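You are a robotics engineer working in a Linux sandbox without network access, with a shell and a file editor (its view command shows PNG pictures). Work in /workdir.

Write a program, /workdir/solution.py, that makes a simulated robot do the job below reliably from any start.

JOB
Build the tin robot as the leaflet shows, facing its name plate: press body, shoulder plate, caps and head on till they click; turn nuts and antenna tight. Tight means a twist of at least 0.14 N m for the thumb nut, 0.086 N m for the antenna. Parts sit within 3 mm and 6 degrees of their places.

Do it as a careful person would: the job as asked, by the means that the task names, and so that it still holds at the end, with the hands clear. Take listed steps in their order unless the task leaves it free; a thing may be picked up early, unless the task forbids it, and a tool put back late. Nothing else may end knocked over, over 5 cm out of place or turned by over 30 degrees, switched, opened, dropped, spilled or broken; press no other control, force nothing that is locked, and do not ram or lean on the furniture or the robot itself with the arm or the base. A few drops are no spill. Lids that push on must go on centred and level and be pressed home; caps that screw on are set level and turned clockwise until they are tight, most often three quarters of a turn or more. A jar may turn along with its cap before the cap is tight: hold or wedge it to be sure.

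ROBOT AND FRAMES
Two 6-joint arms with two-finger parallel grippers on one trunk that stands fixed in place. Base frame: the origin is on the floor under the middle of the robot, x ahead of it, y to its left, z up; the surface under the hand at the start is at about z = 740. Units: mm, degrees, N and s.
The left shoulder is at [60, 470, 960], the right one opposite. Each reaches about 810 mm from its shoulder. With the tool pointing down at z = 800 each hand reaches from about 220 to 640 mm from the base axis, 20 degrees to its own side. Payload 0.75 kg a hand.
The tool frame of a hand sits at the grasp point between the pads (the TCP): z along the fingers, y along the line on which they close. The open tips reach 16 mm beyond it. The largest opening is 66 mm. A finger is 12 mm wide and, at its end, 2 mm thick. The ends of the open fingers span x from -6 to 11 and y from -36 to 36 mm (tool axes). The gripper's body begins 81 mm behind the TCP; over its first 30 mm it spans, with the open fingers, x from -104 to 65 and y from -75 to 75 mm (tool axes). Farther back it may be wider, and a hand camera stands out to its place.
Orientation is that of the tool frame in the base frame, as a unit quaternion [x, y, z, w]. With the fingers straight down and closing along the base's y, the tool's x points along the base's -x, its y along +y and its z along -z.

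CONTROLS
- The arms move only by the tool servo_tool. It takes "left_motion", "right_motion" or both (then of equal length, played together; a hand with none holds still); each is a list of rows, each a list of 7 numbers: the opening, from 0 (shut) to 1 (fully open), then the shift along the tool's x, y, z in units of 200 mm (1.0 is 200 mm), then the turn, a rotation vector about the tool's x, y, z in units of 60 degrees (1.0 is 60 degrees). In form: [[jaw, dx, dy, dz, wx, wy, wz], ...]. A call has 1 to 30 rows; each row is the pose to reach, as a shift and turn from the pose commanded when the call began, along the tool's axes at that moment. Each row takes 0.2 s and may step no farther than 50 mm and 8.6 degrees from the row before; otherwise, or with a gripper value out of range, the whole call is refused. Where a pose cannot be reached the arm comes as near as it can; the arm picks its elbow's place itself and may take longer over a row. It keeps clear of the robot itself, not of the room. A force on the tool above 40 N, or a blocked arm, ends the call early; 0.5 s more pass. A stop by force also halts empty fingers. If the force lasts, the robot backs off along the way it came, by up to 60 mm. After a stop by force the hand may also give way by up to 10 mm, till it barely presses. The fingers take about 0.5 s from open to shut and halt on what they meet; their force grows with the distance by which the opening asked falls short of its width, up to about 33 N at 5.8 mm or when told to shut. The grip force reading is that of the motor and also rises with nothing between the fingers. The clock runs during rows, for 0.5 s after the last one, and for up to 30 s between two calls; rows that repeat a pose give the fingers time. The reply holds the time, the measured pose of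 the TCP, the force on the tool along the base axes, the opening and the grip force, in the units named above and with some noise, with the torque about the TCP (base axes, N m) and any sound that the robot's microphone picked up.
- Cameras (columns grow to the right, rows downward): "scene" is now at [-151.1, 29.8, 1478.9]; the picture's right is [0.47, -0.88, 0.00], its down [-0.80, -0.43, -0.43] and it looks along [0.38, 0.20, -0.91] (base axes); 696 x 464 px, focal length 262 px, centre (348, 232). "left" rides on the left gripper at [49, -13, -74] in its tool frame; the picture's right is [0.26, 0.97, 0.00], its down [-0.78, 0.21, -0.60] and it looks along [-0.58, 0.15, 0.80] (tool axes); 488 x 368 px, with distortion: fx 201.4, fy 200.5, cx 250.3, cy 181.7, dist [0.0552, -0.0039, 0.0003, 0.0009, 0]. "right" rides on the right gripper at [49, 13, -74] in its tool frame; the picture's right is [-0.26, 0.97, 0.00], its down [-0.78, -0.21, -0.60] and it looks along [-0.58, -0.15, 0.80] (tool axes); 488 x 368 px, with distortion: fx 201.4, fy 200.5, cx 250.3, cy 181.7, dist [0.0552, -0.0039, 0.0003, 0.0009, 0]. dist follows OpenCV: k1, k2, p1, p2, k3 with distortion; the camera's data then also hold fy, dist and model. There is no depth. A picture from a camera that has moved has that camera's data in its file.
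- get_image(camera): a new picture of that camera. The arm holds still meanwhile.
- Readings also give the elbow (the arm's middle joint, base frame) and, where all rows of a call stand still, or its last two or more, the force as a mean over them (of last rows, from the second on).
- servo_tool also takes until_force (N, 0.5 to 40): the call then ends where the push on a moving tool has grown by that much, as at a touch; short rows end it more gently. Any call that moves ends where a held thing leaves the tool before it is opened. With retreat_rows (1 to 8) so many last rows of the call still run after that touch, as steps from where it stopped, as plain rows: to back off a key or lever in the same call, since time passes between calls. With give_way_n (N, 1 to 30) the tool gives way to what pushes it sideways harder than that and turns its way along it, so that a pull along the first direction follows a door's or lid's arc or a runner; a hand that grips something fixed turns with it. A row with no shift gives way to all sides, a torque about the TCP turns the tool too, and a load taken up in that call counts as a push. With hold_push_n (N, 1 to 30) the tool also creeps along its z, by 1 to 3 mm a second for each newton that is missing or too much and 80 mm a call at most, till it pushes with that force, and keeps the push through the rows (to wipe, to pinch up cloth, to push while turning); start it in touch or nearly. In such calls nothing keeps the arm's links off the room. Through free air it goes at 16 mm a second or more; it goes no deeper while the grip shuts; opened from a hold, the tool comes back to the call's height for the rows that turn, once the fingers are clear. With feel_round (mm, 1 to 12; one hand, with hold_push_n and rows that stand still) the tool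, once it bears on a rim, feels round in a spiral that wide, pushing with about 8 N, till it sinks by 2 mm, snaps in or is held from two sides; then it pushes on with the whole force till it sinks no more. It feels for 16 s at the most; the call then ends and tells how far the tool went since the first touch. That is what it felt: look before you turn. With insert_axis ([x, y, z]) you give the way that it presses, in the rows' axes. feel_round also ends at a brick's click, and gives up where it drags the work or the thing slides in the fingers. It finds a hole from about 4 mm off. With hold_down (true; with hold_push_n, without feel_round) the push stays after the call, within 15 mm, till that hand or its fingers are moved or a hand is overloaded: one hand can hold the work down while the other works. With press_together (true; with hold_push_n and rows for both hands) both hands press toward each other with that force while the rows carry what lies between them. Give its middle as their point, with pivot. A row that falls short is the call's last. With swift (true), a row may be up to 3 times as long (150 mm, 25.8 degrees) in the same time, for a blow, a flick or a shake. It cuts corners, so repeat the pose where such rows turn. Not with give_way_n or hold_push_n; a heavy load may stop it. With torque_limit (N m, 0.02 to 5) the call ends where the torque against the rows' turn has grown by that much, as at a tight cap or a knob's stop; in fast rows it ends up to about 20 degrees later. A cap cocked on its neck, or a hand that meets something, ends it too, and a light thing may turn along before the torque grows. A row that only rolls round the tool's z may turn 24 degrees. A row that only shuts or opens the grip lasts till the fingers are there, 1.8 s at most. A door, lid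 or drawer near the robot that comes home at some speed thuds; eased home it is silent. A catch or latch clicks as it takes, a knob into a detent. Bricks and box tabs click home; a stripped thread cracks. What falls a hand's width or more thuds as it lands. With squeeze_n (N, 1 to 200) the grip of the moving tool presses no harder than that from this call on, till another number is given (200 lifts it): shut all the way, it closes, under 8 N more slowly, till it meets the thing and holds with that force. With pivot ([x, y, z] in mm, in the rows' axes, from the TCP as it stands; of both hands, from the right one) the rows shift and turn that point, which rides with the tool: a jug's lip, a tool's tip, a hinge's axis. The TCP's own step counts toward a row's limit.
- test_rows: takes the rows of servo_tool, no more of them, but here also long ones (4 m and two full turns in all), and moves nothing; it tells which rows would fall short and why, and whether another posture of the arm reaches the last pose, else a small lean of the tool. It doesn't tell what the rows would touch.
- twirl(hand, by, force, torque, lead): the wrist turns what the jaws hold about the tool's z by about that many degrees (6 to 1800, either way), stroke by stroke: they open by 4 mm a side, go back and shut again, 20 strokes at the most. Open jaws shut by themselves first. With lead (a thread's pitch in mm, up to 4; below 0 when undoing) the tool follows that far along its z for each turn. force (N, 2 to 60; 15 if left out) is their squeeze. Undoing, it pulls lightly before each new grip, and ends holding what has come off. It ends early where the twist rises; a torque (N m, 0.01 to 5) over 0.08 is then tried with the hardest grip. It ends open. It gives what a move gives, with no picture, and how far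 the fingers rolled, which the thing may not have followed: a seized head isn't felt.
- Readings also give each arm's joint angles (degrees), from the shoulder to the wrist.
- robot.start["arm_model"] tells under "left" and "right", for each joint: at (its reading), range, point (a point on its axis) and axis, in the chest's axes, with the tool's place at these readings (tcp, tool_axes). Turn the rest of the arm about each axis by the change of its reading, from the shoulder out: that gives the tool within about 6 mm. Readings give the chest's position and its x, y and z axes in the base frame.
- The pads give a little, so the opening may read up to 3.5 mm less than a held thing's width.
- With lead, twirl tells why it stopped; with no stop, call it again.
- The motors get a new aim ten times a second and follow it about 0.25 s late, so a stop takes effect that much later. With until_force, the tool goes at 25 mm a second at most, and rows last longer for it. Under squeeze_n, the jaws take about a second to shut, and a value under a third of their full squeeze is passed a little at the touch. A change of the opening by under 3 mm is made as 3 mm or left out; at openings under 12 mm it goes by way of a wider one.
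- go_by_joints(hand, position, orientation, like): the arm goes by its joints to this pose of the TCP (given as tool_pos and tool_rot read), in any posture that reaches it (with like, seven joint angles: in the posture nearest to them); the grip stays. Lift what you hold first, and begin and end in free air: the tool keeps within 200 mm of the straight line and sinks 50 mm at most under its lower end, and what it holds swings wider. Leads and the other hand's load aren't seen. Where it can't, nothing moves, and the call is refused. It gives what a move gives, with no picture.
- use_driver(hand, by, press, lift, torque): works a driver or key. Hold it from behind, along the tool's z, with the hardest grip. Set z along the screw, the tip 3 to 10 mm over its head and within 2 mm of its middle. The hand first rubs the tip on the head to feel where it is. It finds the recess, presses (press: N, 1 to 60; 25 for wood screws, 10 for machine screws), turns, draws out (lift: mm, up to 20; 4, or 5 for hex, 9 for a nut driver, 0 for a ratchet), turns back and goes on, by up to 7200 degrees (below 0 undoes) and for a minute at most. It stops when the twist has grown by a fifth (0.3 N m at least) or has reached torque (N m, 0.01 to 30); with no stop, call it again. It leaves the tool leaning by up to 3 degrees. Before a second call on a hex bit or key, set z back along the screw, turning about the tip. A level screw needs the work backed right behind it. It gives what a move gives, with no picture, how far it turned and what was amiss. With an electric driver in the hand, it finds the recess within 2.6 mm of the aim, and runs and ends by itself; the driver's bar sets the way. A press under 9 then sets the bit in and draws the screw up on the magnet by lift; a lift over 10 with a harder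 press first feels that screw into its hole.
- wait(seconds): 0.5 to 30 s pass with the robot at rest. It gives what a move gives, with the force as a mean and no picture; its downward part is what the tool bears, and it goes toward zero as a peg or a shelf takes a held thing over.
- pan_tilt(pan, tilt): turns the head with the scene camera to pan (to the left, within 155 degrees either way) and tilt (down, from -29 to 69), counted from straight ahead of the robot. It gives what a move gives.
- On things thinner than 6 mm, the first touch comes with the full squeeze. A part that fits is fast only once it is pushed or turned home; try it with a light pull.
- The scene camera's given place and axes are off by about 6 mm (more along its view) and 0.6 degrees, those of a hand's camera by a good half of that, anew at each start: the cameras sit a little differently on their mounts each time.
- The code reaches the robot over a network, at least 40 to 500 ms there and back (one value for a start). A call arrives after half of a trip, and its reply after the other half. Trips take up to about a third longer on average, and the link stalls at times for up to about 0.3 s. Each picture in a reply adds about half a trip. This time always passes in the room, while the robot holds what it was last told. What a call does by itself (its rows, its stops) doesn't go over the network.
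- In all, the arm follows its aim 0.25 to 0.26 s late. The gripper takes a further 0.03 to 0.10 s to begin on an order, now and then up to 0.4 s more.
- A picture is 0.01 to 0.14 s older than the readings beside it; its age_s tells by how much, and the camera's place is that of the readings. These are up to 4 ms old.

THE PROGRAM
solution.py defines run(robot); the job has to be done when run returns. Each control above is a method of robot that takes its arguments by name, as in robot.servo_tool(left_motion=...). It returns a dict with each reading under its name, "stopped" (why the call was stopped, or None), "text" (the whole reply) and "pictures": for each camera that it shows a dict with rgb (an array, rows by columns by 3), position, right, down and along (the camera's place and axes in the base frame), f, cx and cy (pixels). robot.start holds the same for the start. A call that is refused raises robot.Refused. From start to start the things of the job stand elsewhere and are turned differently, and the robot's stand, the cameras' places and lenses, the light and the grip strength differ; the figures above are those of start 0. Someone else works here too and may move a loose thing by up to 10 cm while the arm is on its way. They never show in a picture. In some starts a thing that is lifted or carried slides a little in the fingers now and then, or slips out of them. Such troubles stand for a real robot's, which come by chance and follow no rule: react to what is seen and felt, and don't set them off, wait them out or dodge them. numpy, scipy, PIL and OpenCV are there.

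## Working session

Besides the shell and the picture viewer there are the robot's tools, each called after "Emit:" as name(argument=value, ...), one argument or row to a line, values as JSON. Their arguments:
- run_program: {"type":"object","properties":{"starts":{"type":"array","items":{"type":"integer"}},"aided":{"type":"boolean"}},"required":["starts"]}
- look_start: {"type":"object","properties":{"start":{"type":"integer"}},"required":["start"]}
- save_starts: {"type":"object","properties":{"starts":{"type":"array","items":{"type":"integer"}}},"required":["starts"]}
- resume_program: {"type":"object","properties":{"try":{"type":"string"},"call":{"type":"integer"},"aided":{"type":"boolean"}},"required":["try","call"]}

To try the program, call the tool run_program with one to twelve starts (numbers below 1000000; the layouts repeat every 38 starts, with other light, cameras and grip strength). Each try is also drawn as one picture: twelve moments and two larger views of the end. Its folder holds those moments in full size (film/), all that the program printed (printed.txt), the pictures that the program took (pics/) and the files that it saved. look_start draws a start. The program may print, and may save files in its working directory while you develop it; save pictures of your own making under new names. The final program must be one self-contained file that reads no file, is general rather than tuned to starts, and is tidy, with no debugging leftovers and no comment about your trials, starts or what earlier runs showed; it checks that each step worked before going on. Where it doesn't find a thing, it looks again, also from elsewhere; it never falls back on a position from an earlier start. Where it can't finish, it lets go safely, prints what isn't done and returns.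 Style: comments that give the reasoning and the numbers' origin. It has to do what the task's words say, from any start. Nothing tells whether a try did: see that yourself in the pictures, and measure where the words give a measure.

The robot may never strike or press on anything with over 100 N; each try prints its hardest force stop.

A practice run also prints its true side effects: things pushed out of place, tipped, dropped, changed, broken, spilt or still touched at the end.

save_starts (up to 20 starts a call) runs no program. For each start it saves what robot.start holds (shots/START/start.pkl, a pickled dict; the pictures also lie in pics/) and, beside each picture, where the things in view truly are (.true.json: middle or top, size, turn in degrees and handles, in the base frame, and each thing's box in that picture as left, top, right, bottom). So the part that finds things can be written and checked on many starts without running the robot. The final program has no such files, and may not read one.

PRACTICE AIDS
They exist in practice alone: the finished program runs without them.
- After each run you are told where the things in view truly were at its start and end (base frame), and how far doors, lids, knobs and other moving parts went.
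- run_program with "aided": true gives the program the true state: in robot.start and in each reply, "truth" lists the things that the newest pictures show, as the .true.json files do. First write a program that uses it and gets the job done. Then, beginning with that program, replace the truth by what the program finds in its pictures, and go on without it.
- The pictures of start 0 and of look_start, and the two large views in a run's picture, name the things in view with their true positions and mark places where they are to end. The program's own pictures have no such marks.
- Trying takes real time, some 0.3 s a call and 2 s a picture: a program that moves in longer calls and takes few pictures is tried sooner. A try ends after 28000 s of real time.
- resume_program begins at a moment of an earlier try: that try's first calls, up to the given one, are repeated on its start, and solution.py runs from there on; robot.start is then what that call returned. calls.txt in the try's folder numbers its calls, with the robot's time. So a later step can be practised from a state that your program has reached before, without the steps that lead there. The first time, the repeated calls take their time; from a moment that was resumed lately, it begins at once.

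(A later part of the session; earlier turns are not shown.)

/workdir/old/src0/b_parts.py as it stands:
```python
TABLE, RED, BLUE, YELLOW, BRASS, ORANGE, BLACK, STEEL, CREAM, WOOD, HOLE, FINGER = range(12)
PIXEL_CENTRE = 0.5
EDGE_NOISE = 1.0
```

```bash
cd /workdir; ls; wc -l src/*.py *.py; cat src/a_geom.py src/b_parts.py
```

```text
__pycache__
dev.py
dimfit.py
dims.pkl
lib0.py
models.py
mont.py
old
pics
rebuild.py
runs
shots
solution.py
src
start0
t.py
t2.py
topview.py
v
xp.py
   212 src/a_geom.py
    88 src/b_parts.py
   353 src/c_vision.py
   109 src/d_kin.py
   208 src/e_arm.py
   241 src/f_scene.py
   301 src/h_handle.py
   246 src/i_build.py
    24 dev.py
    46 dimfit.py
    64 lib0.py
    57 models.py
    17 mont.py
    25 rebuild.py
    19 solution.py
     5 t.py
    19 t2.py
    13 topview.py
   125 xp.py
  2172 total
import math
from functools import cache, cached_property
from itertools import islice

import cv2
import numpy as np
from scipy.spatial import ConvexHull
from scipy.spatial.distance import cdist
from scipy.spatial.transform import Rotation

# ---------------------------------------------------------------------------
# Poses: 4 x 4 matrices in mm; angles in degrees unless a name says otherwise.
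# ---------------------------------------------------------------------------

X, Y, Z = np.eye(3)
RAD = math.pi / 180


def unit(v):
    return np.asarray(v, float) / (np.linalg.norm(v) + 1e-12)


def wrap(angle):
    return (angle + 180) % 360 - 180


def shift(x=0.0, y=0.0, z=0.0):
    T = np.eye(4)
    T[:3, 3] = x, y, z
    return T


def turn(axis, angle):
    T = np.eye(4)
    T[:3, :3] = cv2.Rodrigues(unit(axis) * (angle * RAD))[0]
    return T


def pose(position, axes):
    T = np.eye(4)
    T[:3, :3] = axes[:3, :3]
    T[:3, 3] = position
    return T


def inv(T):
    return pose(-T[:3, :3].T @ T[:3, 3], T[:3, :3].T)


def apply(T, points):
    return np.asarray(points, float) @ T[:3, :3].T + T[:3, 3]


def from_step(d):
    """The pose for six numbers: a shift in mm and a rotation vector in degrees."""
    return pose(d[:3], cv2.Rodrigues(np.asarray(d[3:], float) * RAD)[0])


def to_step(T):
    return np.r_[T[:3, 3], Rotation.from_matrix(T[:3, :3]).as_rotvec(degrees=True)]


def adjoint(T):
    """Carries a small step from the frame T into the frame that T is given in."""
    R = T[:3, :3]
    A = np.zeros((6, 6))
    A[:3, :3] = A[3:, 3:] = R
    A[:3, 3:] = np.cross(T[:3, 3], R.T).T * RAD
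    return A


def blend(A, B, t):
    return A @ from_step(t * to_step(inv(A) @ B))


def heading(v):
    return math.degrees(math.atan2(v[1], v[0]))


def angle_between(a, b):
    return math.degrees(math.acos(np.clip(unit(a) @ unit(b), -1, 1)))


# ---------------------------------------------------------------------------
# Shapes: a part is a union of convex solids, with flat marks on their faces.
# ---------------------------------------------------------------------------

def circle(r, n=24):
    a = (np.arange(n) + 0.5) * 2 * math.pi / n
    # The polygon is a little larger than the circle, so that their mean widths agree.
    return np.c_[np.cos(a), np.sin(a)] * r * (math.pi / n) / math.sin(math.pi / n)


def rect(w, d, r=0.0):
    signs = [(1, 1), (-1, 1), (-1, -1), (1, -1)]
    if r <= 0:
        return np.array(signs) * [w / 2, d / 2]
    return np.array([[sx * (w / 2 - r) + r * math.cos(a), sy * (d / 2 - r) + r * math.sin(a)]
                     for k, (sx, sy) in enumerate(signs) for a in (k * 90 + np.array([0, 30, 60, 90])) * RAD])


class Solid:
    """A convex solid, lofted through level outlines [(z, points), ...] from the bottom up.

    `outline` and `crease` tell how much its outline and its inner edges count in a fit."""

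    def __init__(self, levels, colour, at=np.eye(4), crease=0.5, outline=1.0, hides=True):
        self.colour, self.hides = colour, hides
        V = apply(at, np.concatenate([np.c_[p, np.full(len(p), z)] for z, p in levels]))
        m, n = len(levels), len(levels[0][1])
        faces = [[i * n + k, i * n + (k + 1) % n, (i + 1) * n + (k + 1) % n, (i + 1) * n + k]
                 for i in range(m - 1) for k in range(n)]
        faces += [list(range(n))[::-1], list(range((m - 1) * n, m * n))]
        normals = np.array([unit(np.cross(V[f], V[f[1:] + f[:1]]).sum(0)) for f in faces])
        normals *= np.sign(np.linalg.det(at))
        self.vertices, self.faces = V, faces
        self.planes = np.c_[normals, -(V @ normals.T).max(0)]
        sides = {}
        for j, f in enumerate(faces):
            for a, b in zip(f, f[1:] + f[:1]):
                sides.setdefault((min(a, b), max(a, b)), []).append(j)
        self.ends = V[np.array(list(sides))]
        self.sides = self.planes[np.array(list(sides.values()))]
        sharp = (self.sides[:, 0, :3] * self.sides[:, 1, :3]).sum(1) < math.cos(50 * RAD)
        self.weights = np.c_[np.full(len(sharp), outline), crease * sharp]


class Mark:
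    """A hole or a printed figure on a face: a convex outline in the x-y plane of `at`, seen from +z."""

    def __init__(self, points, colour, at, weight=1.0):
        self.colour = colour
        self.vertices = apply(at, np.c_[points, np.zeros(len(points))])
        self.ends = np.stack([self.vertices, np.roll(self.vertices, -1, 0)], 1)
        # Its plane is put 15 mm out, so that it only counts when it is not seen at a grazing angle.
        self.sides = np.tile(np.r_[at[:3, 2], -at[:3, 2] @ at[:3, 3] - 15], (len(points), 2, 1))
        self.weights = np.tile([0, weight], (len(points), 1))


def box(w, d, z0, z1, colour, x=0.0, y=0.0, corner=0.0, **kw):
    outline = rect(w, d, corner) + [x, y]
    return Solid([(z0, outline), (z1, outline)], colour, **kw)


def lathe(profile, colour, x=0.0, y=0.0, n=24, **kw):
    return Solid([(z, circle(r, n) + [x, y]) for z, r in profile], colour, **kw)


def rod(diameter, z0, z1, colour, x=0.0, y=0.0, **kw):
    return lathe([(z0, diameter / 2), (z1, diameter / 2)], colour, x, y, **kw)


def ball(diameter, z, colour, **kw):
    a = np.array([-75, -45, -15, 15, 45, 75]) * RAD
    return lathe(list(zip(z + 0.51 * diameter * np.sin(a), 0.51 * diameter * np.cos(a))), colour, n=12, **kw)


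class Shape:
    def __init__(self, *items):
        self.solids = [s for s in items if isinstance(s, Solid) and s.hides]
        self.vertices = np.concatenate([s.vertices for s in items])
        self.low, self.high = self.vertices.min(0), self.vertices.max(0)
        self.centre = (self.low + self.high) / 2
        self.radius = np.linalg.norm(self.vertices - self.centre, axis=1).max()
        self.planes = np.concatenate([s.planes for s in self.solids])
        self.first_planes = np.cumsum([0] + [len(s.planes) for s in self.solids[:-1]])
        self.solid_colours = np.array([s.colour for s in self.solids])
        self.ends, self.sides, self.weights = (np.concatenate([getattr(s, k) for s in items])
                                               for k in ('ends', 'sides', 'weights'))
        each = [len(s.ends) for s in items]
        self.middles = np.repeat([s.vertices.mean(0) for s in items], each, axis=0)
        self.colours = np.repeat([s.colour for s in items], each)
        self.printed = np.repeat([isinstance(s, Mark) for s in items], each)

    @cached_property
    def balls(self):
        """Balls of 5 mm radius that fill the shape roughly, for when it is carried."""
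        spans = [np.linspace(a + 4, b - 4, int((b - a) / 11) + 1) if b - a > 11 else [(a + b) / 2]
                 for a, b in zip(self.low, self.high)]
        grid = np.stack(np.meshgrid(*spans), -1).reshape(-1, 3)
        grid = grid[self.gaps(grid, np.zeros(len(grid))) < 4]
        return np.c_[grid, np.full(len(grid), 5.0)]

    def gaps(self, points, radii):
        """How far each ball is from the shape at the least; 30 stands for more."""
        gaps = np.full(len(points), 30.0)
        outside = np.linalg.norm(np.maximum(np.maximum(self.low - points, points - self.high), 0), axis=1)
        near = np.flatnonzero(outside - radii < 30)
        if len(near):
            heights = points[near] @ self.planes[:, :3].T + self.planes[:, 3]
            nearest = np.maximum.reduceat(heights, self.first_planes, axis=1).min(1)
            gaps[near] = np.minimum(np.where(outside[near] > 0, np.maximum(nearest, outside[near]), nearest) - radii[near], 30)
        return gaps

    def edge_weights(self, eye):
        facing = self.sides @ np.r_[eye, 1] > 0
        return self.weights[:, 0] * (facing[:, 0] != facing[:, 1]) + self.weights[:, 1] * facing.all(1)

    def cast(self, eye, rays, margin=0.0):
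        """For unit rays from the eye: the distance to the first solid (inf if none) and its colour."""
        depth, colour = np.full(len(rays), np.inf), np.zeros(len(rays), int)
        to_centre = self.centre - eye
        near = np.flatnonzero(to_centre @ to_centre - (rays @ to_centre) ** 2 < (self.radius + abs(margin)) ** 2)
        if len(near):
            rate = rays[near] @ self.planes[:, :3].T
            rate[np.abs(rate) < 1e-9] = 1e-9
            t = (margin - self.planes @ np.r_[eye, 1]) / rate
            enter = np.maximum.reduceat(np.where(rate < 0, t, 0), self.first_planes, axis=1)
            leave = np.minimum.reduceat(np.where(rate > 0, t, np.inf), self.first_planes, axis=1)
            enter[enter >= leave] = np.inf
            depth[near], colour[near] = enter.min(1), self.solid_colours[enter.argmin(1)]
        return depth, colour


# ---------------------------------------------------------------------------
# The parts, as measured in close pictures. Each frame has its origin in the
# middle of the part's bottom, z up, the robot's front toward -y and its key
# side toward +x. Outlines are up to 0.8 mm under size, as the edges are bevelled.
# ---------------------------------------------------------------------------

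TABLE, RED, BLUE, YELLOW, BRASS, ORANGE, BLACK, STEEL, CREAM, WOOD, HOLE, FINGER = range(12)
TABLE_Z = 740.0
PIXEL_CENTRE = 0.5
EDGE_NOISE = 1.0
SWELL, SLIDE = 0.4, 0.15
FOUND = 0.4
FRONT, REAR, RIGHT, LEFT, UNDER = turn(X, 90), turn(X, -90), turn(Y, 90), turn(Y, -90), turn(X, 180)
BOTH = (-1, 1)


def hole(diameter, x, y, z, weight=1.0):
    return Mark(circle(diameter / 2, 16), HOLE, shift(x, y, z), weight)


def wall(w, d, z0, z1, x, y):
    return box(w, d, z0, z1, BLUE, x, y, crease=0, outline=0)


def claw():
    a = np.array([-50, -20, 20, 60, 90, 120, 160, 200, 230]) * RAD
    outline = np.c_[np.cos(a), np.sin(a)] * 13.8 + [0, -65.4]
    return Solid([(5, outline), (11, outline)], RED, crease=0, outline=0.3)


def dome(radius, z0, z1):
    a = np.array([0, 20, 40, 60, 80]) * RAD
    return [(0, radius)] + list(zip(z0 + (z1 - z0) * np.sin(a), radius * np.cos(a)))


def finger(side):
    """A finger with its pad at y = 0, in the tool's axes: a wedge, the bulge of its hinge, and its root."""
    mirror = np.diag([1.0, side, 1, 1])

    def section(x0, x1, y0, y1):
        return np.array([[x1, y1], [x0, y1], [x0, y0], [x1, y0]])

    root = section(-23, 24, 7.3, 25.8)
    return Shape(Solid([(-55, section(-26, 23, 6.8, 31)), (16.2, section(-1.3, 8.6, 0, 1.8))], FINGER, mirror, crease=0),
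                 rod(19, 12, 25.8, FINGER, at=mirror @ shift(18, 0, -49.5) @ REAR, n=20, crease=0),
                 Solid([(-85, root), (-55, root)], FINGER, mirror, crease=0, outline=0))


FINGERS = {side: finger(side) for side in BOTH}
PALM = Shape(box(74, 150, -115, -81, FINGER), box(70, 50, -140, -81, FINGER, x=-69), box(70, 70, -220, -115, FINGER),
             box(30, 50, -100, -68, FINGER, x=50))
SHAPES = {
    'stand': Shape(box(129.1, 99.2, 2.5, 14.7, BLACK, corner=2, crease=0.3),
                   *[rod(5.6, 15, 100, STEEL, s * 22, 6, n=12) for s in BOTH],
                   *[rod(4.5, 15, 24, STEEL, s * 22, -18, n=12, outline=0.5) for s in BOTH]),
    'foot': Shape(box(31.4, 56.4, 0.6, 16, RED, corner=4.7), hole(7, 0, 11.6, 16),
                  *[Mark(rect(22, 3), STEEL, shift(0, y, 16.3)) for y in (-9, -15, -21)]),
    'leg': Shape(rod(24, 0.5, 46, STEEL, crease=1), hole(6.7, 0, 0, 46)),
    'hip': Shape(box(80, 56, 0, 4.3, YELLOW, corner=1), box(69, 45.1, 4.3, 11, YELLOW),
                 *[hole(6.7, s * 22, 0, 11) for s in BOTH]),
    'nut': Shape(rod(19.4, 0.4, 14, BRASS), hole(6.5, 0, 0, 14)),
    'body': Shape(box(80, 56, 0, 72, BLUE, corner=3, hides=False), wall(74, 50, 26, 29, 0, 0),
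                  *[wall(78, 3, 0, 72, 0, s * 26.4) for s in BOTH], *[wall(3, 54, 0, 72, s * 38.4, 0) for s in BOTH],
                  Mark(rect(12.6, 12.6), BRASS, shift(40, 3.6, 47.5) @ RIGHT),
                  Mark(rect(72.7, 49.5), BLUE, shift(0, 0, 72), 0.5), Mark(rect(72.7, 49.5), BLUE, UNDER, 0.5)),
    'motor': Shape(box(35.2, 25.3, 0.2, 34, BRASS), Mark(np.array([[2, -6], [14.2, 0], [2, 6]]), RED, shift(0, 0, 34)),
                   Mark(rect(5.7, 5.7), HOLE, shift(17.7, 0, 18.5) @ RIGHT)),
    'key': Shape(box(25.4, 36, -1.9, 1.9, STEEL, corner=9.4, at=FRONT), box(42, 3.6, -1.8, 1.8, STEEL, x=-33.7)),
    'panel': Shape(box(55.8, 3.8, 0, 35.2, CREAM),
                   *[Mark(circle(6.5, 16), CREAM, shift(s * 9.7, -2, 22.4) @ FRONT, 0.5) for s in BOTH]),
    'rack': Shape(box(149.8, 44, 0, 14, WOOD, corner=1), box(7.5, 13.6, 14, 26.6, WOOD, 12.2, crease=0.2, outline=0.3)),
    'shoulder': Shape(box(124, 56, 6.2, 11.8, RED, corner=5), box(72, 48, 0, 6.2, RED, outline=0.3, crease=0),
                      *[box(8, 8, 11.8, 27.6, STEEL, s * 51) for s in BOTH],
                      *[rod(5.2, 27.6, 35.4, STEEL, s * 51, n=12) for s in BOTH],
                      rod(18.5, 11.8, 21.1, STEEL), box(11.8, 11.8, 21.1, 32.8, STEEL)),
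    'arm': Shape(box(20.8, 22.7, 0, 15.8, BLUE, corner=2.8), Mark(rect(8.9, 8.9), HOLE, shift(0, 0, 15.8)),
                 rod(14.3, 11.4, 54, STEEL, at=shift(0, 0, 8) @ FRONT, n=12, outline=0.4, crease=0), claw()),
    'cap': Shape(lathe(dome(10.5, 8.4, 15.8), YELLOW, crease=0)),
    'ring': Shape(rod(29.8, 0.6, 10, BLACK), Mark(circle(10), BLACK, shift(0, 0, 10))),
    'head': Shape(box(47.8, 41.6, 0, 37, BLUE, corner=4.5), rod(5.3, 37, 54.8, STEEL, n=12),
                  *[rod(13.1, 23.9, 26.9, RED, at=shift(0, 0, 20.3) @ side, n=16) for side in (LEFT, RIGHT)],
                  Mark(rect(12.6, 12.6), HOLE, UNDER, 0.5)),
    'crown': Shape(lathe([(0, 15.7), (8.4, 15.7), (10, 13.8)], ORANGE), hole(6.1, 0, 0, 10)),
    'antenna': Shape(rod(16, 0, 14, STEEL), rod(3, 14, 38, STEEL, n=8, crease=0), ball(9.2, 41, RED),
                     Mark(circle(3, 16), HOLE, UNDER)),
}
```

```bash
cd /workdir; cat src/c_vision.py src/d_kin.py
```

```text
# ---------------------------------------------------------------------------
# Pictures and colours.
# ---------------------------------------------------------------------------

def ramp(x, zero, one):
    return np.clip((x - zero) / (one - zero), 0, 1)


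class Picture:
    """One camera picture. Colours are judged against the green table, which takes out the camera's cast."""

    def __init__(self, data, table_tint=None):
        self.rgb = np.asarray(data['rgb'], np.float32)
        self.height, self.width = self.rgb.shape[:2]
        self.f = np.array([data['f'], data.get('fy', data['f'])])
        self.c = np.array([data['cx'], data['cy']]) - PIXEL_CENTRE
        self.dist = np.array(data.get('dist', np.zeros(5)), float)
        axes = np.c_[data['right'], data['down'], data['along']]
        self.read = pose(data['position'], Rotation.from_matrix(axes).as_matrix())
        logs = np.log(cv2.GaussianBlur(self.rgb, (0, 0), 0.6) + 12)
        tint = np.dstack([logs[..., 0] - logs[..., 1], logs[..., 2] - logs[..., 1], logs.mean(2)])
        some = tint[::4, ::4].reshape(-1, 3)
        green = some[(some[:, 0] + some[:, 1] < -0.2) & (np.abs(some[:, 0] - some[:, 1]) < 0.3) & (some[:, 2] > 4)]
        self.table_tint = np.median(green, axis=0) if len(green) > 300 or table_tint is None else table_tint
        self.tint = tint - self.table_tint
        self.maps = {}

    def project(self, P):
        xy = P[..., :2] / np.maximum(P[..., 2:], 1)
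        r2 = np.minimum((xy * xy).sum(-1, keepdims=True), 4)
        k1, k2, p1, p2, k3 = self.dist
        skew = 2 * xy * (xy @ [p2, p1])[..., None] + r2 * [p2, p1]
        return (xy * (1 + r2 * (k1 + r2 * (k2 + r2 * k3))) + skew) * self.f + self.c

    def rays(self, uv):
        uv = np.asarray(uv, float).reshape(-1, 2)
        P = np.c_[(uv - self.c) / self.f, np.ones(len(uv))] * 100
        for _ in range(5):
            P[:, :2] -= (self.project(P) - uv) / self.f * 85
        return P / np.linalg.norm(P, axis=1, keepdims=True)

    def inside(self, uv, border=3):
        return ((uv >= border) & (uv < [self.width - 1 - border, self.height - 1 - border])).all(-1)

    def likeness(self, colour):
        """How much each pixel looks like the colour, from 0 to 1."""
        if colour not in self.maps:
            self.maps[colour] = colour_likeness(colour, *np.moveaxis(self.tint, 2, 0)).astype(np.float32)
        return self.maps[colour]

    def look_up(self, colours, uv):
        """The likeness at rows of points, each row with its own colour."""
        out = np.zeros(uv.shape[:-1], np.float32)
        for colour in np.unique(colours):
            rows = colours == colour
            out[rows] = sample(self.likeness(colour), uv[rows])
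        return out


def sample(image, uv):
    flat = uv.reshape(len(uv), -1, 2).astype(np.float32)
    out = cv2.remap(image, flat, None, cv2.INTER_LINEAR, borderMode=cv2.BORDER_REPLICATE)
    return out.reshape(uv.shape[:-1] + image.shape[2:])


def colour_likeness(colour, red, blue, light):
    """red and blue are the logarithms of R/G and B/G, light that of the brightness; the table has 0, 0, 0."""
    if colour == RED:
        return ramp(red, 0.3, 0.7) * ramp(blue, -0.3, -0.05)
    if colour == BLUE:
        return ramp(blue - red, 0.15, 0.5) * ramp(blue, 0.1, 0.3)
    if colour in (YELLOW, BRASS):
        return ramp(red - blue, 0.2, 0.6) * ramp(blue, 0.05, -0.2)
    if colour == ORANGE:
        return ramp(red, 0.35, 0.6) * ramp(blue, 0.0, -0.25)
    if colour in (BLACK, FINGER):
        return ramp(light, -0.25, -0.7) * ramp(red + blue, 0.05, 0.2) * ramp(np.abs(red - blue), 0.4, 0.2)
    if colour == HOLE:
        return ramp(light, -0.1, -0.9)
    if colour == STEEL:
        return ramp(red + blue, 0.08, 0.25) * ramp(np.abs(red - blue), 0.3, 0.15) * ramp(light, -1.0, -0.6)
    if colour == CREAM:
        return ramp(red, 0.08, 0.18) * ramp(red, 0.36, 0.28) * ramp(light, -0.4, -0.1)
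    if colour == WOOD:
        return ramp(red, 0.2, 0.33) * ramp(red, 0.75, 0.6) * ramp(blue, 0.12, 0.02) * ramp(blue, -0.5, -0.35)
    return ramp(np.hypot(red, blue), 0.2, 0.08) * ramp(light, -1.3, -0.9)


# ---------------------------------------------------------------------------
# Fitting shapes to pictures. Every pose that is not known exactly is a Guess
# in a Belief; a Sighting ties a shape to a picture through a chain of
# poses. The fit moves the guesses till the shapes' edges lie on the picture's.
# ---------------------------------------------------------------------------

class Guess:
    """An uncertain pose. Its errors are small steps in its own frame."""

    def __init__(self, T):
        self.value = T.copy()

    def link(self):
        return self.value, np.eye(6)

    def move(self, step):
        self.value = self.value @ from_step(step)

    def away_from(self, value):
        return to_step(inv(value) @ self.value)


class Back:
    """A link of a chain, gone through backward."""

    def __init__(self, link):
        self.link = link


def follow(chain):
    """The product of a chain of poses, and how it steps (in the chain's first frame) with each guess in it."""
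    T, slopes = np.eye(4), []
    for link in chain:
        backward = isinstance(link, Back)
        link = link.link if backward else link
        if isinstance(link, np.ndarray):
            T = T @ (inv(link) if backward else link)
            continue
        own, slope = link.link()
        if backward:
            slopes.append((link, -adjoint(T) @ slope))
            T = T @ inv(own)
        else:
            T = T @ own
            slopes.append((link, adjoint(T) @ slope))
    return T, slopes


class Sighting:
    """A shape in a picture. The chain leads from the camera to the shape. With weight 0 it only hides others."""

    def __init__(self, picture, shape, chain, weight=1.0):
        self.picture, self.shape, self.chain, self.weight = picture, shape, chain, weight
        self.points = np.zeros((0, 3))
        self.support = self.seen = 0.0

    def place(self):
        self.T = follow(self.chain)[0]
        self.eye = inv(self.T)[:3, 3]
        centre = apply(self.T, self.shape.centre)
        self.way, self.cone = unit(centre), math.asin(min(self.shape.radius / np.linalg.norm(centre), 1))

    def may_cover(self, other):
        return self.cone > 1.5 or self.way @ other.way > math.cos(min(self.cone + other.cone + 0.03, math.pi))

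    def cast(self, rays, margin=0.0):
        return self.shape.cast(self.eye, rays @ self.T[:3, :3], margin)

    def lay_points(self, others, spacing):
        """Spreads points along the edges that the camera can see, with the colours to expect on both sides."""
        picture, shape = self.picture, self.shape
        weights = shape.edge_weights(self.eye)
        edges = np.flatnonzero(weights)
        ends = apply(self.T, shape.ends[edges])
        ahead = ends[..., 2].min(1) > 10
        edges, ends = edges[ahead], picture.project(ends[ahead])
        lengths = np.linalg.norm(ends[:, 1] - ends[:, 0], axis=1) + 1e-9
        marks = np.arange(spacing / 2, lengths.sum(), spacing)
        k = np.searchsorted(np.cumsum(lengths), marks)
        along = 1 - (np.cumsum(lengths)[k] - marks) / lengths[k]
        edges = edges[k]
        ways = shape.ends[edges, 1] - shape.ends[edges, 0]
        points = shape.ends[edges, 0] + along[:, None] * ways
        P = apply(self.T, points)
        uv = picture.project(P)
        tangents = picture.project(apply(self.T, points + 0.01 * ways)) - uv
        normals = tangents[:, ::-1] * [1, -1] / (np.linalg.norm(tangents, axis=1, keepdims=True) + 1e-12)
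        inward = picture.project(apply(self.T, shape.middles[edges])) - uv
        normals *= np.where((normals * inward).sum(1) > 0, -1, 1)[:, None]
        distance = np.linalg.norm(P, axis=1)
        rays = np.concatenate([picture.rays(uv + d * normals) for d in (-1.5, 1.5)])
        depth, colour = np.full(len(rays), np.inf), np.full(len(rays), TABLE)
        keep = picture.inside(uv)
        for other in others:
            d, c = other.cast(rays)
            colour[d < depth] = c[d < depth]
            depth = np.minimum(depth, d)
            # A finger's outline is less sure than a part's, so points keep 1 mm clear of it.
            margin = 1.0 if other.shape.solid_colours[0] == FINGER and other is not self else -0.15
            keep &= other.cast(P / distance[:, None], margin)[0] > distance - 0.3
        depth, colour = depth.reshape(2, -1), colour.reshape(2, -1)
        # Next to the outline of something nearer, the picture's edge would be that thing's.
        keep &= (depth > distance - 8).all(0) | (colour == shape.colours[edges]).all(0) & (depth > distance - 25).all(0)
        keep &= colour[1] != FINGER
        self.inner = np.where(shape.printed[edges] | np.isinf(depth[0]), shape.colours[edges], colour[0])[keep]
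        self.outer = colour[1][keep]
        self.edges, self.along = edges[keep], along[keep]
        self.points, self.uv, self.normals = points[keep], uv[keep], normals[keep]
        self.weights = weights[self.edges] * self.weight * spacing / 3

    def find_edges(self, reach):
        """Looks across each point for the three likeliest edges: strong ones that part the right colours."""
        if not len(self.points):
            return
        steps = np.arange(-reach - 2, reach + 2.1, 0.5)
        across = self.uv[:, None] + steps[:, None] * self.normals[:, None]
        beside = (self.normals[:, ::-1] * [1, -1])[:, None]
        rgb = sum(sample(self.picture.rgb, across + d * beside) for d in (-1, 0, 1)) / 3
        slope = np.linalg.norm(rgb[:, 5:-3] - rgb[:, 3:-5] + rgb[:, 6:-2] - rgb[:, 2:-6], axis=2) / 3
        inner, outer = (self.picture.look_up(c, across) for c in (self.inner, self.outer))
        parts = np.maximum(inner[:, :-8] - inner[:, 8:], 0) + np.maximum(outer[:, 8:] - outer[:, :-8], 0)
        fits = np.where((self.inner == self.outer)[:, None], 0.1 + 0.3 * (inner[:, :-8] + inner[:, 8:]),
                        0.1 + 0.9 * np.minimum(parts, 1))
        score = slope ** 2 / (slope ** 2 + 10 ** 2) * fits
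        before, at, after = slope[:, :-2], slope[:, 1:-1], slope[:, 2:]
        score = score[:, 1:-1] * (at >= before) * (at > after) * (0.5 + 0.5 * at / (at.max(1, keepdims=True) + 1e-6))
        offsets = steps[5:-5] + 0.25 * (before - after) / np.minimum(before - 2 * at + after, -1e-6)
        best = np.argsort(-score, axis=1)[:, :3]
        self.scores = np.take_along_axis(score, best, 1)
        self.offsets = np.where(self.scores > 0, np.take_along_axis(offsets, best, 1), 0)

    def pull(self, width):
        """The normal equations for a step in the camera's frame; edges beyond `width` pixels fade out."""
        T, slopes = follow(self.chain)
        P = apply(T, self.points)
        gaps = self.offsets - ((self.picture.project(P) - self.uv) * self.normals).sum(1)[:, None]
        odds = self.scores * np.exp(-0.5 * (gaps / width) ** 2)
        shares = odds / (odds.sum(1, keepdims=True) + 0.15)
        n = self.normals * self.picture.f / P[:, 2:]
        g = np.c_[n, -(n * P[:, :2]).sum(1) / P[:, 2]]
        # The last three columns stand for errors that all points share: a swollen outline and a small shift.
        J = np.c_[g, np.cross(P, g) * RAD, np.full(len(P), SWELL), self.normals * SLIDE]
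        w = self.weights / max(EDGE_NOISE, 0.5 * width) ** 2
        self.shares = shares.sum(1)
        self.gaps = (shares * gaps).sum(1) / (self.shares + 1e-9)
        self.seen = self.weights.sum() / self.weight
        self.support = (self.weights * self.shares).sum() / self.weights.sum()
        H, b = (J.T * (w * self.shares)) @ J, J.T @ (w * self.shares * self.gaps)
        shared = H[:6, 6:] @ np.linalg.inv(H[6:, 6:] + np.eye(3))
        return H[:6, :6] - shared @ H[6:, :6], b[:6] - shared @ b[6:], slopes


def lay_out(sightings, spacing):
    for s in sightings:
        s.place()
    active = [s for s in sightings if s.weight]
    for s in active:
        s.lay_points([o for o in sightings if o.picture is s.picture and o.may_cover(s)], spacing)
    return [s for s in active if len(s.points)]


class Belief:
    """A set of guesses with their joint covariance: a Kalman filter whose measurements are pictures."""

    def __init__(self, *pairs):
        self.slots, self.cov = {}, np.zeros((0, 0))
        for guess, spread in pairs:
            self.add(guess, spread)

    def add(self, guess, spread):
        self.slots[guess] = len(self.cov) + np.arange(len(spread))
        self.cov = np.pad(self.cov, (0, len(spread)))
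        self.loosen(guess, spread)
        return guess

    def drop(self, guess):
        gone = self.slots.pop(guess, None)
        if gone is not None:
            self.cov = np.delete(np.delete(self.cov, gone, 0), gone, 1)
            self.slots = {g: k - len(gone) * (k[0] > gone[0]) for g, k in self.slots.items()}

    def loosen(self, guess, spread, keep=1.0):
        """Scales what is known of the guess by `keep` and adds fresh doubt."""
        k = self.slots[guess]
        self.cov[k] *= np.reshape(keep, (-1, 1))
        self.cov[:, k] *= keep
        self.cov[k, k] += np.square(spread) + 1e-8

    def rows(self, slopes):
        S = np.zeros((6, len(self.cov)))
        for guess, slope in slopes:
            if guess in self.slots:
                S[:, self.slots[guess]] += slope
        return S

    def doubt(self, chain):
        """The covariance of a chain's product, as a step in its last frame."""
        T, slopes = follow(chain)
        S = adjoint(inv(T)) @ self.rows(slopes)
        return S @ self.cov @ S.T

    def save(self):
        return {g: g.value for g in self.slots}, dict(self.slots), self.cov.copy()

    def restore(self, saved):
        for guess, value in saved[0].items():
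            guess.value = value
        self.slots, self.cov = dict(saved[1]), saved[2].copy()

    def fit(self, sightings, reaches):
        """Moves the guesses to fit the pictures, searching `reaches` pixels wide in turn.

        Returns how far they moved, in standard deviations."""
        before, firmness = {g: g.value for g in self.slots}, np.linalg.inv(self.cov)
        for reach in reaches:
            active = lay_out(sightings, 4 if reach > 4 else 2.5)
            for s in active:
                s.find_edges(reach)
            for width in np.geomspace(0.5 * reach, max(0.2 * reach, 0.9), 4):
                away = np.concatenate([g.away_from(value) for g, value in before.items()])
                H, b = firmness.copy(), -firmness @ away
                for s in active:
                    own_H, own_b, slopes = s.pull(width)
                    S = self.rows(slopes)
                    H += S.T @ own_H @ S
                    b += S.T @ own_b
                step = np.linalg.solve(H, b)
                for guess, k in self.slots.items():
                    guess.move(step[k])
        self.cov = np.linalg.inv(H)
        self.cov = (self.cov + self.cov.T) / 2
        return math.sqrt((away + step) @ firmness @ (away + step))

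    def pin(self, chain, T, spread):
        """Takes it as measured that the chain's product is T, to within the spread."""
        now, slopes = follow(chain)
        S = adjoint(inv(now)) @ self.rows(slopes)
        gain = self.cov @ S.T @ np.linalg.inv(S @ self.cov @ S.T + np.diag(np.square(spread)))
        step = gain @ to_step(inv(now) @ T)
        for guess, k in self.slots.items():
            guess.move(step[k])
        self.cov = self.cov - gain @ S @ self.cov


def best_shift(sightings, reach, step=2):
    """The shift in the picture that best puts the sightings' outlines between the right colours, and its merit."""
    active = lay_out(sightings, 4)
    if not active:
        return np.zeros(2), 0.0
    picture = active[0].picture
    uv, normals, inner, outer = (np.concatenate([getattr(s, k) for s in active])
                                 for k in ('uv', 'normals', 'inner', 'outer'))
    use = np.flatnonzero(inner != outer)
    if not len(use):
        return np.zeros(2), 0.0
    use = use[::1 + len(use) // 150]
    grid = np.arange(-reach, reach + 1, step)
    shifts = np.stack(np.meshgrid(grid, grid), -1).reshape(-1, 2)
    within, without = (uv[use, None] + d * normals[use, None] + shifts for d in (-2.5, 2.5))
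    merit = (picture.look_up(inner[use], within) - picture.look_up(inner[use], without)
             + picture.look_up(outer[use], without) - picture.look_up(outer[use], within)).mean(0) / 2
    best = np.argmax(merit * (1 - 0.15 * (shifts ** 2).sum(1) / reach ** 2))
    return shifts[best], float(merit[best])


# ---------------------------------------------------------------------------
# The arm's geometry, and how its true pose differs from its readings.
# ---------------------------------------------------------------------------

class Linkage:
    """Forward and inverse kinematics of one arm, with the lengths taken from robot.start['arm_model']."""

    def __init__(self, start, side):
        model = start['arm_model'][side]
        joints = [0, 1, 3, 4, 5, 6]     # The third entry is a joint that this arm doesn't have.
        points, at = np.array(model['point'])[joints], np.array(model['at'])[joints]
        self.limits = np.array(model['range'], float)[joints]
        self.sign = np.sign(model['axis'][0][2])
        self.shoulder = points[1] + [0, 0, round(start['chest position'][2], -1)]
        self.upper, self.fore, self.hand = np.linalg.norm(
            [points[2] - points[1], points[4] - points[2], model['tcp'] - points[4]], axis=1)
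        upper = points[2] - points[1]
        self.kink = math.degrees(math.atan2(upper[:2] @ turn(Z, self.sign * at[0])[:2, 0], upper[2])) - at[1]

    def frames(self, q):
        """The tool's pose, and the axes of the six joints with a point on each."""
        waist = turn(Z, self.sign * q[0])
        elbow = self.shoulder + (waist @ turn(Y, q[1] + self.kink))[:3, 2] * self.upper
        forearm = waist @ turn(Y, q[1] + q[2] - 90) @ turn(X, self.sign * q[3])
        wrist = elbow + forearm[:3, 0] * self.fore
        axes = forearm @ turn(Y, q[4] + 90) @ turn(Z, self.sign * q[5])
        return (pose(wrist + axes[:3, 2] * self.hand, axes),
                np.array([self.sign * Z, waist[:3, 1], waist[:3, 1], self.sign * forearm[:3, 0], forearm[:3, 1],
                          self.sign * axes[:3, 2]]),
                np.array([self.shoulder, self.shoulder, elbow, wrist, wrist, wrist]))

    def tool(self, q):
        return self.frames(q)[0]

    def slopes(self, q):
        """The tool's pose, and its step along its own axes for one degree of each joint."""
        T, axes, points = self.frames(q)
        R = T[:3, :3]
        return T, np.r_[R.T @ np.cross(axes, T[:3, 3] - points).T * RAD, R.T @ axes.T]

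    def sag_and_drag(self, q):
        """How far each joint settles from its command under the arm's weight, and how far friction makes it trail.

        Both are in degrees, and grow with the levers of the elbow, the wrist and the tool about the joint."""
        T, axes, points = self.frames(q)
        masses = np.array([points[2], points[3], T[:3, 3]])
        levers = np.cross(masses[None] - points[:, None], axes[:, None])[..., 2] / 300
        load, elbow_load = levers[1] @ [0.3, 0.5, 0.5], levers[2] @ [0, 0.5, 0.5]
        return (np.array([0, 0.69 * load + 0.05, 0.5 * elbow_load + 0.1, 1.1 * levers[3, 2], 0.5 * levers[4, 2] + 0.08, 0]),
                np.array([0.34, 0.3 + 0.33 * abs(load), 0.5, 0.17, 0.1, 0.26]))

    def solve(self, T):
        """The joint angles that reach the pose with the elbow up: one set for each way that the wrist can bend."""
        wrist = T[:3, 3] - T[:3, 2] * self.hand - self.shoulder
        span = np.linalg.norm(wrist)
        if not 60 < span < self.upper + self.fore - 1:
            return []
        lift = math.acos((self.upper ** 2 + span ** 2 - self.fore ** 2) / (2 * self.upper * span)) / RAD
        bend = math.acos((self.upper ** 2 + self.fore ** 2 - span ** 2) / (2 * self.upper * self.fore)) / RAD
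        waist = heading(wrist)
        shoulder, elbow = angle_between(wrist, Z) - lift - self.kink, 180 - bend + self.kink
        M = (turn(Z, waist) @ turn(Y, shoulder + elbow - 90))[:3, :3].T @ T[:3, :3]
        pitch = angle_between(M[:, 2], X)
        first, last = heading([-M[2, 2], M[1, 2]]), heading([M[0, 0] * -1, M[0, 1]])
        found = []
        for flip in (0, 180):
            found.append(wrap(np.array([self.sign * waist, shoulder, elbow, self.sign * (first + flip),
                                        -pitch if flip else pitch, self.sign * (last + flip)])))
        return sorted(found, key=lambda q: abs(q[3]))


class TrueTool:
    """The true pose of a tool, as a guess of 24 numbers: what the six joints' readings lack, how the arm's
    foot and the hand are off, and a small rest that holds only near the present posture."""

    SPREAD = [1, 1, 1, 3, 3, 3] + [8, 8, 8, 0.5, 0.5, 0.5] + [1, 1, 1, 0.4, 0.4, 0.4] + [0.6, 0.6, 0.6, 0.2, 0.2, 0.2]

    def __init__(self, linkage):
        self.linkage = linkage
        self.value = np.zeros(24)
        self.q = self.known = None

    def move(self, step):
        self.value = self.value + step

    def away_from(self, value):
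        return self.value - value

    def at(self, q):
        """The true pose of the tool at these readings, and how it steps with the 24 numbers."""
        T, by_joint = self.linkage.slopes(q + self.value[:6])
        foot = shift(*self.linkage.shoulder)
        T = foot @ from_step(self.value[6:12]) @ inv(foot) @ T @ from_step(self.value[12:18] + self.value[18:])
        return T, np.c_[by_joint, adjoint(inv(T) @ foot), np.eye(6), np.eye(6)]

    def link(self):
        if self.known is None or self.known[0] is not self.value or self.known[1] is not self.q:
            self.known = self.value, self.q, self.at(self.q)
        return self.known[2]

    def readings(self, T, margin=0.0):
        """The joint readings at which the true tool has this pose."""
        foot = shift(*self.linkage.shoulder)
        T = foot @ inv(from_step(self.value[6:12])) @ inv(foot) @ T @ inv(from_step(self.value[12:18] + self.value[18:]))
        found = [q - self.value[:6] for q in self.linkage.solve(T)]
        low, high = self.linkage.limits.T
        return [q for q in found if (q > low + margin).all() and (q < high - margin).all()]
```

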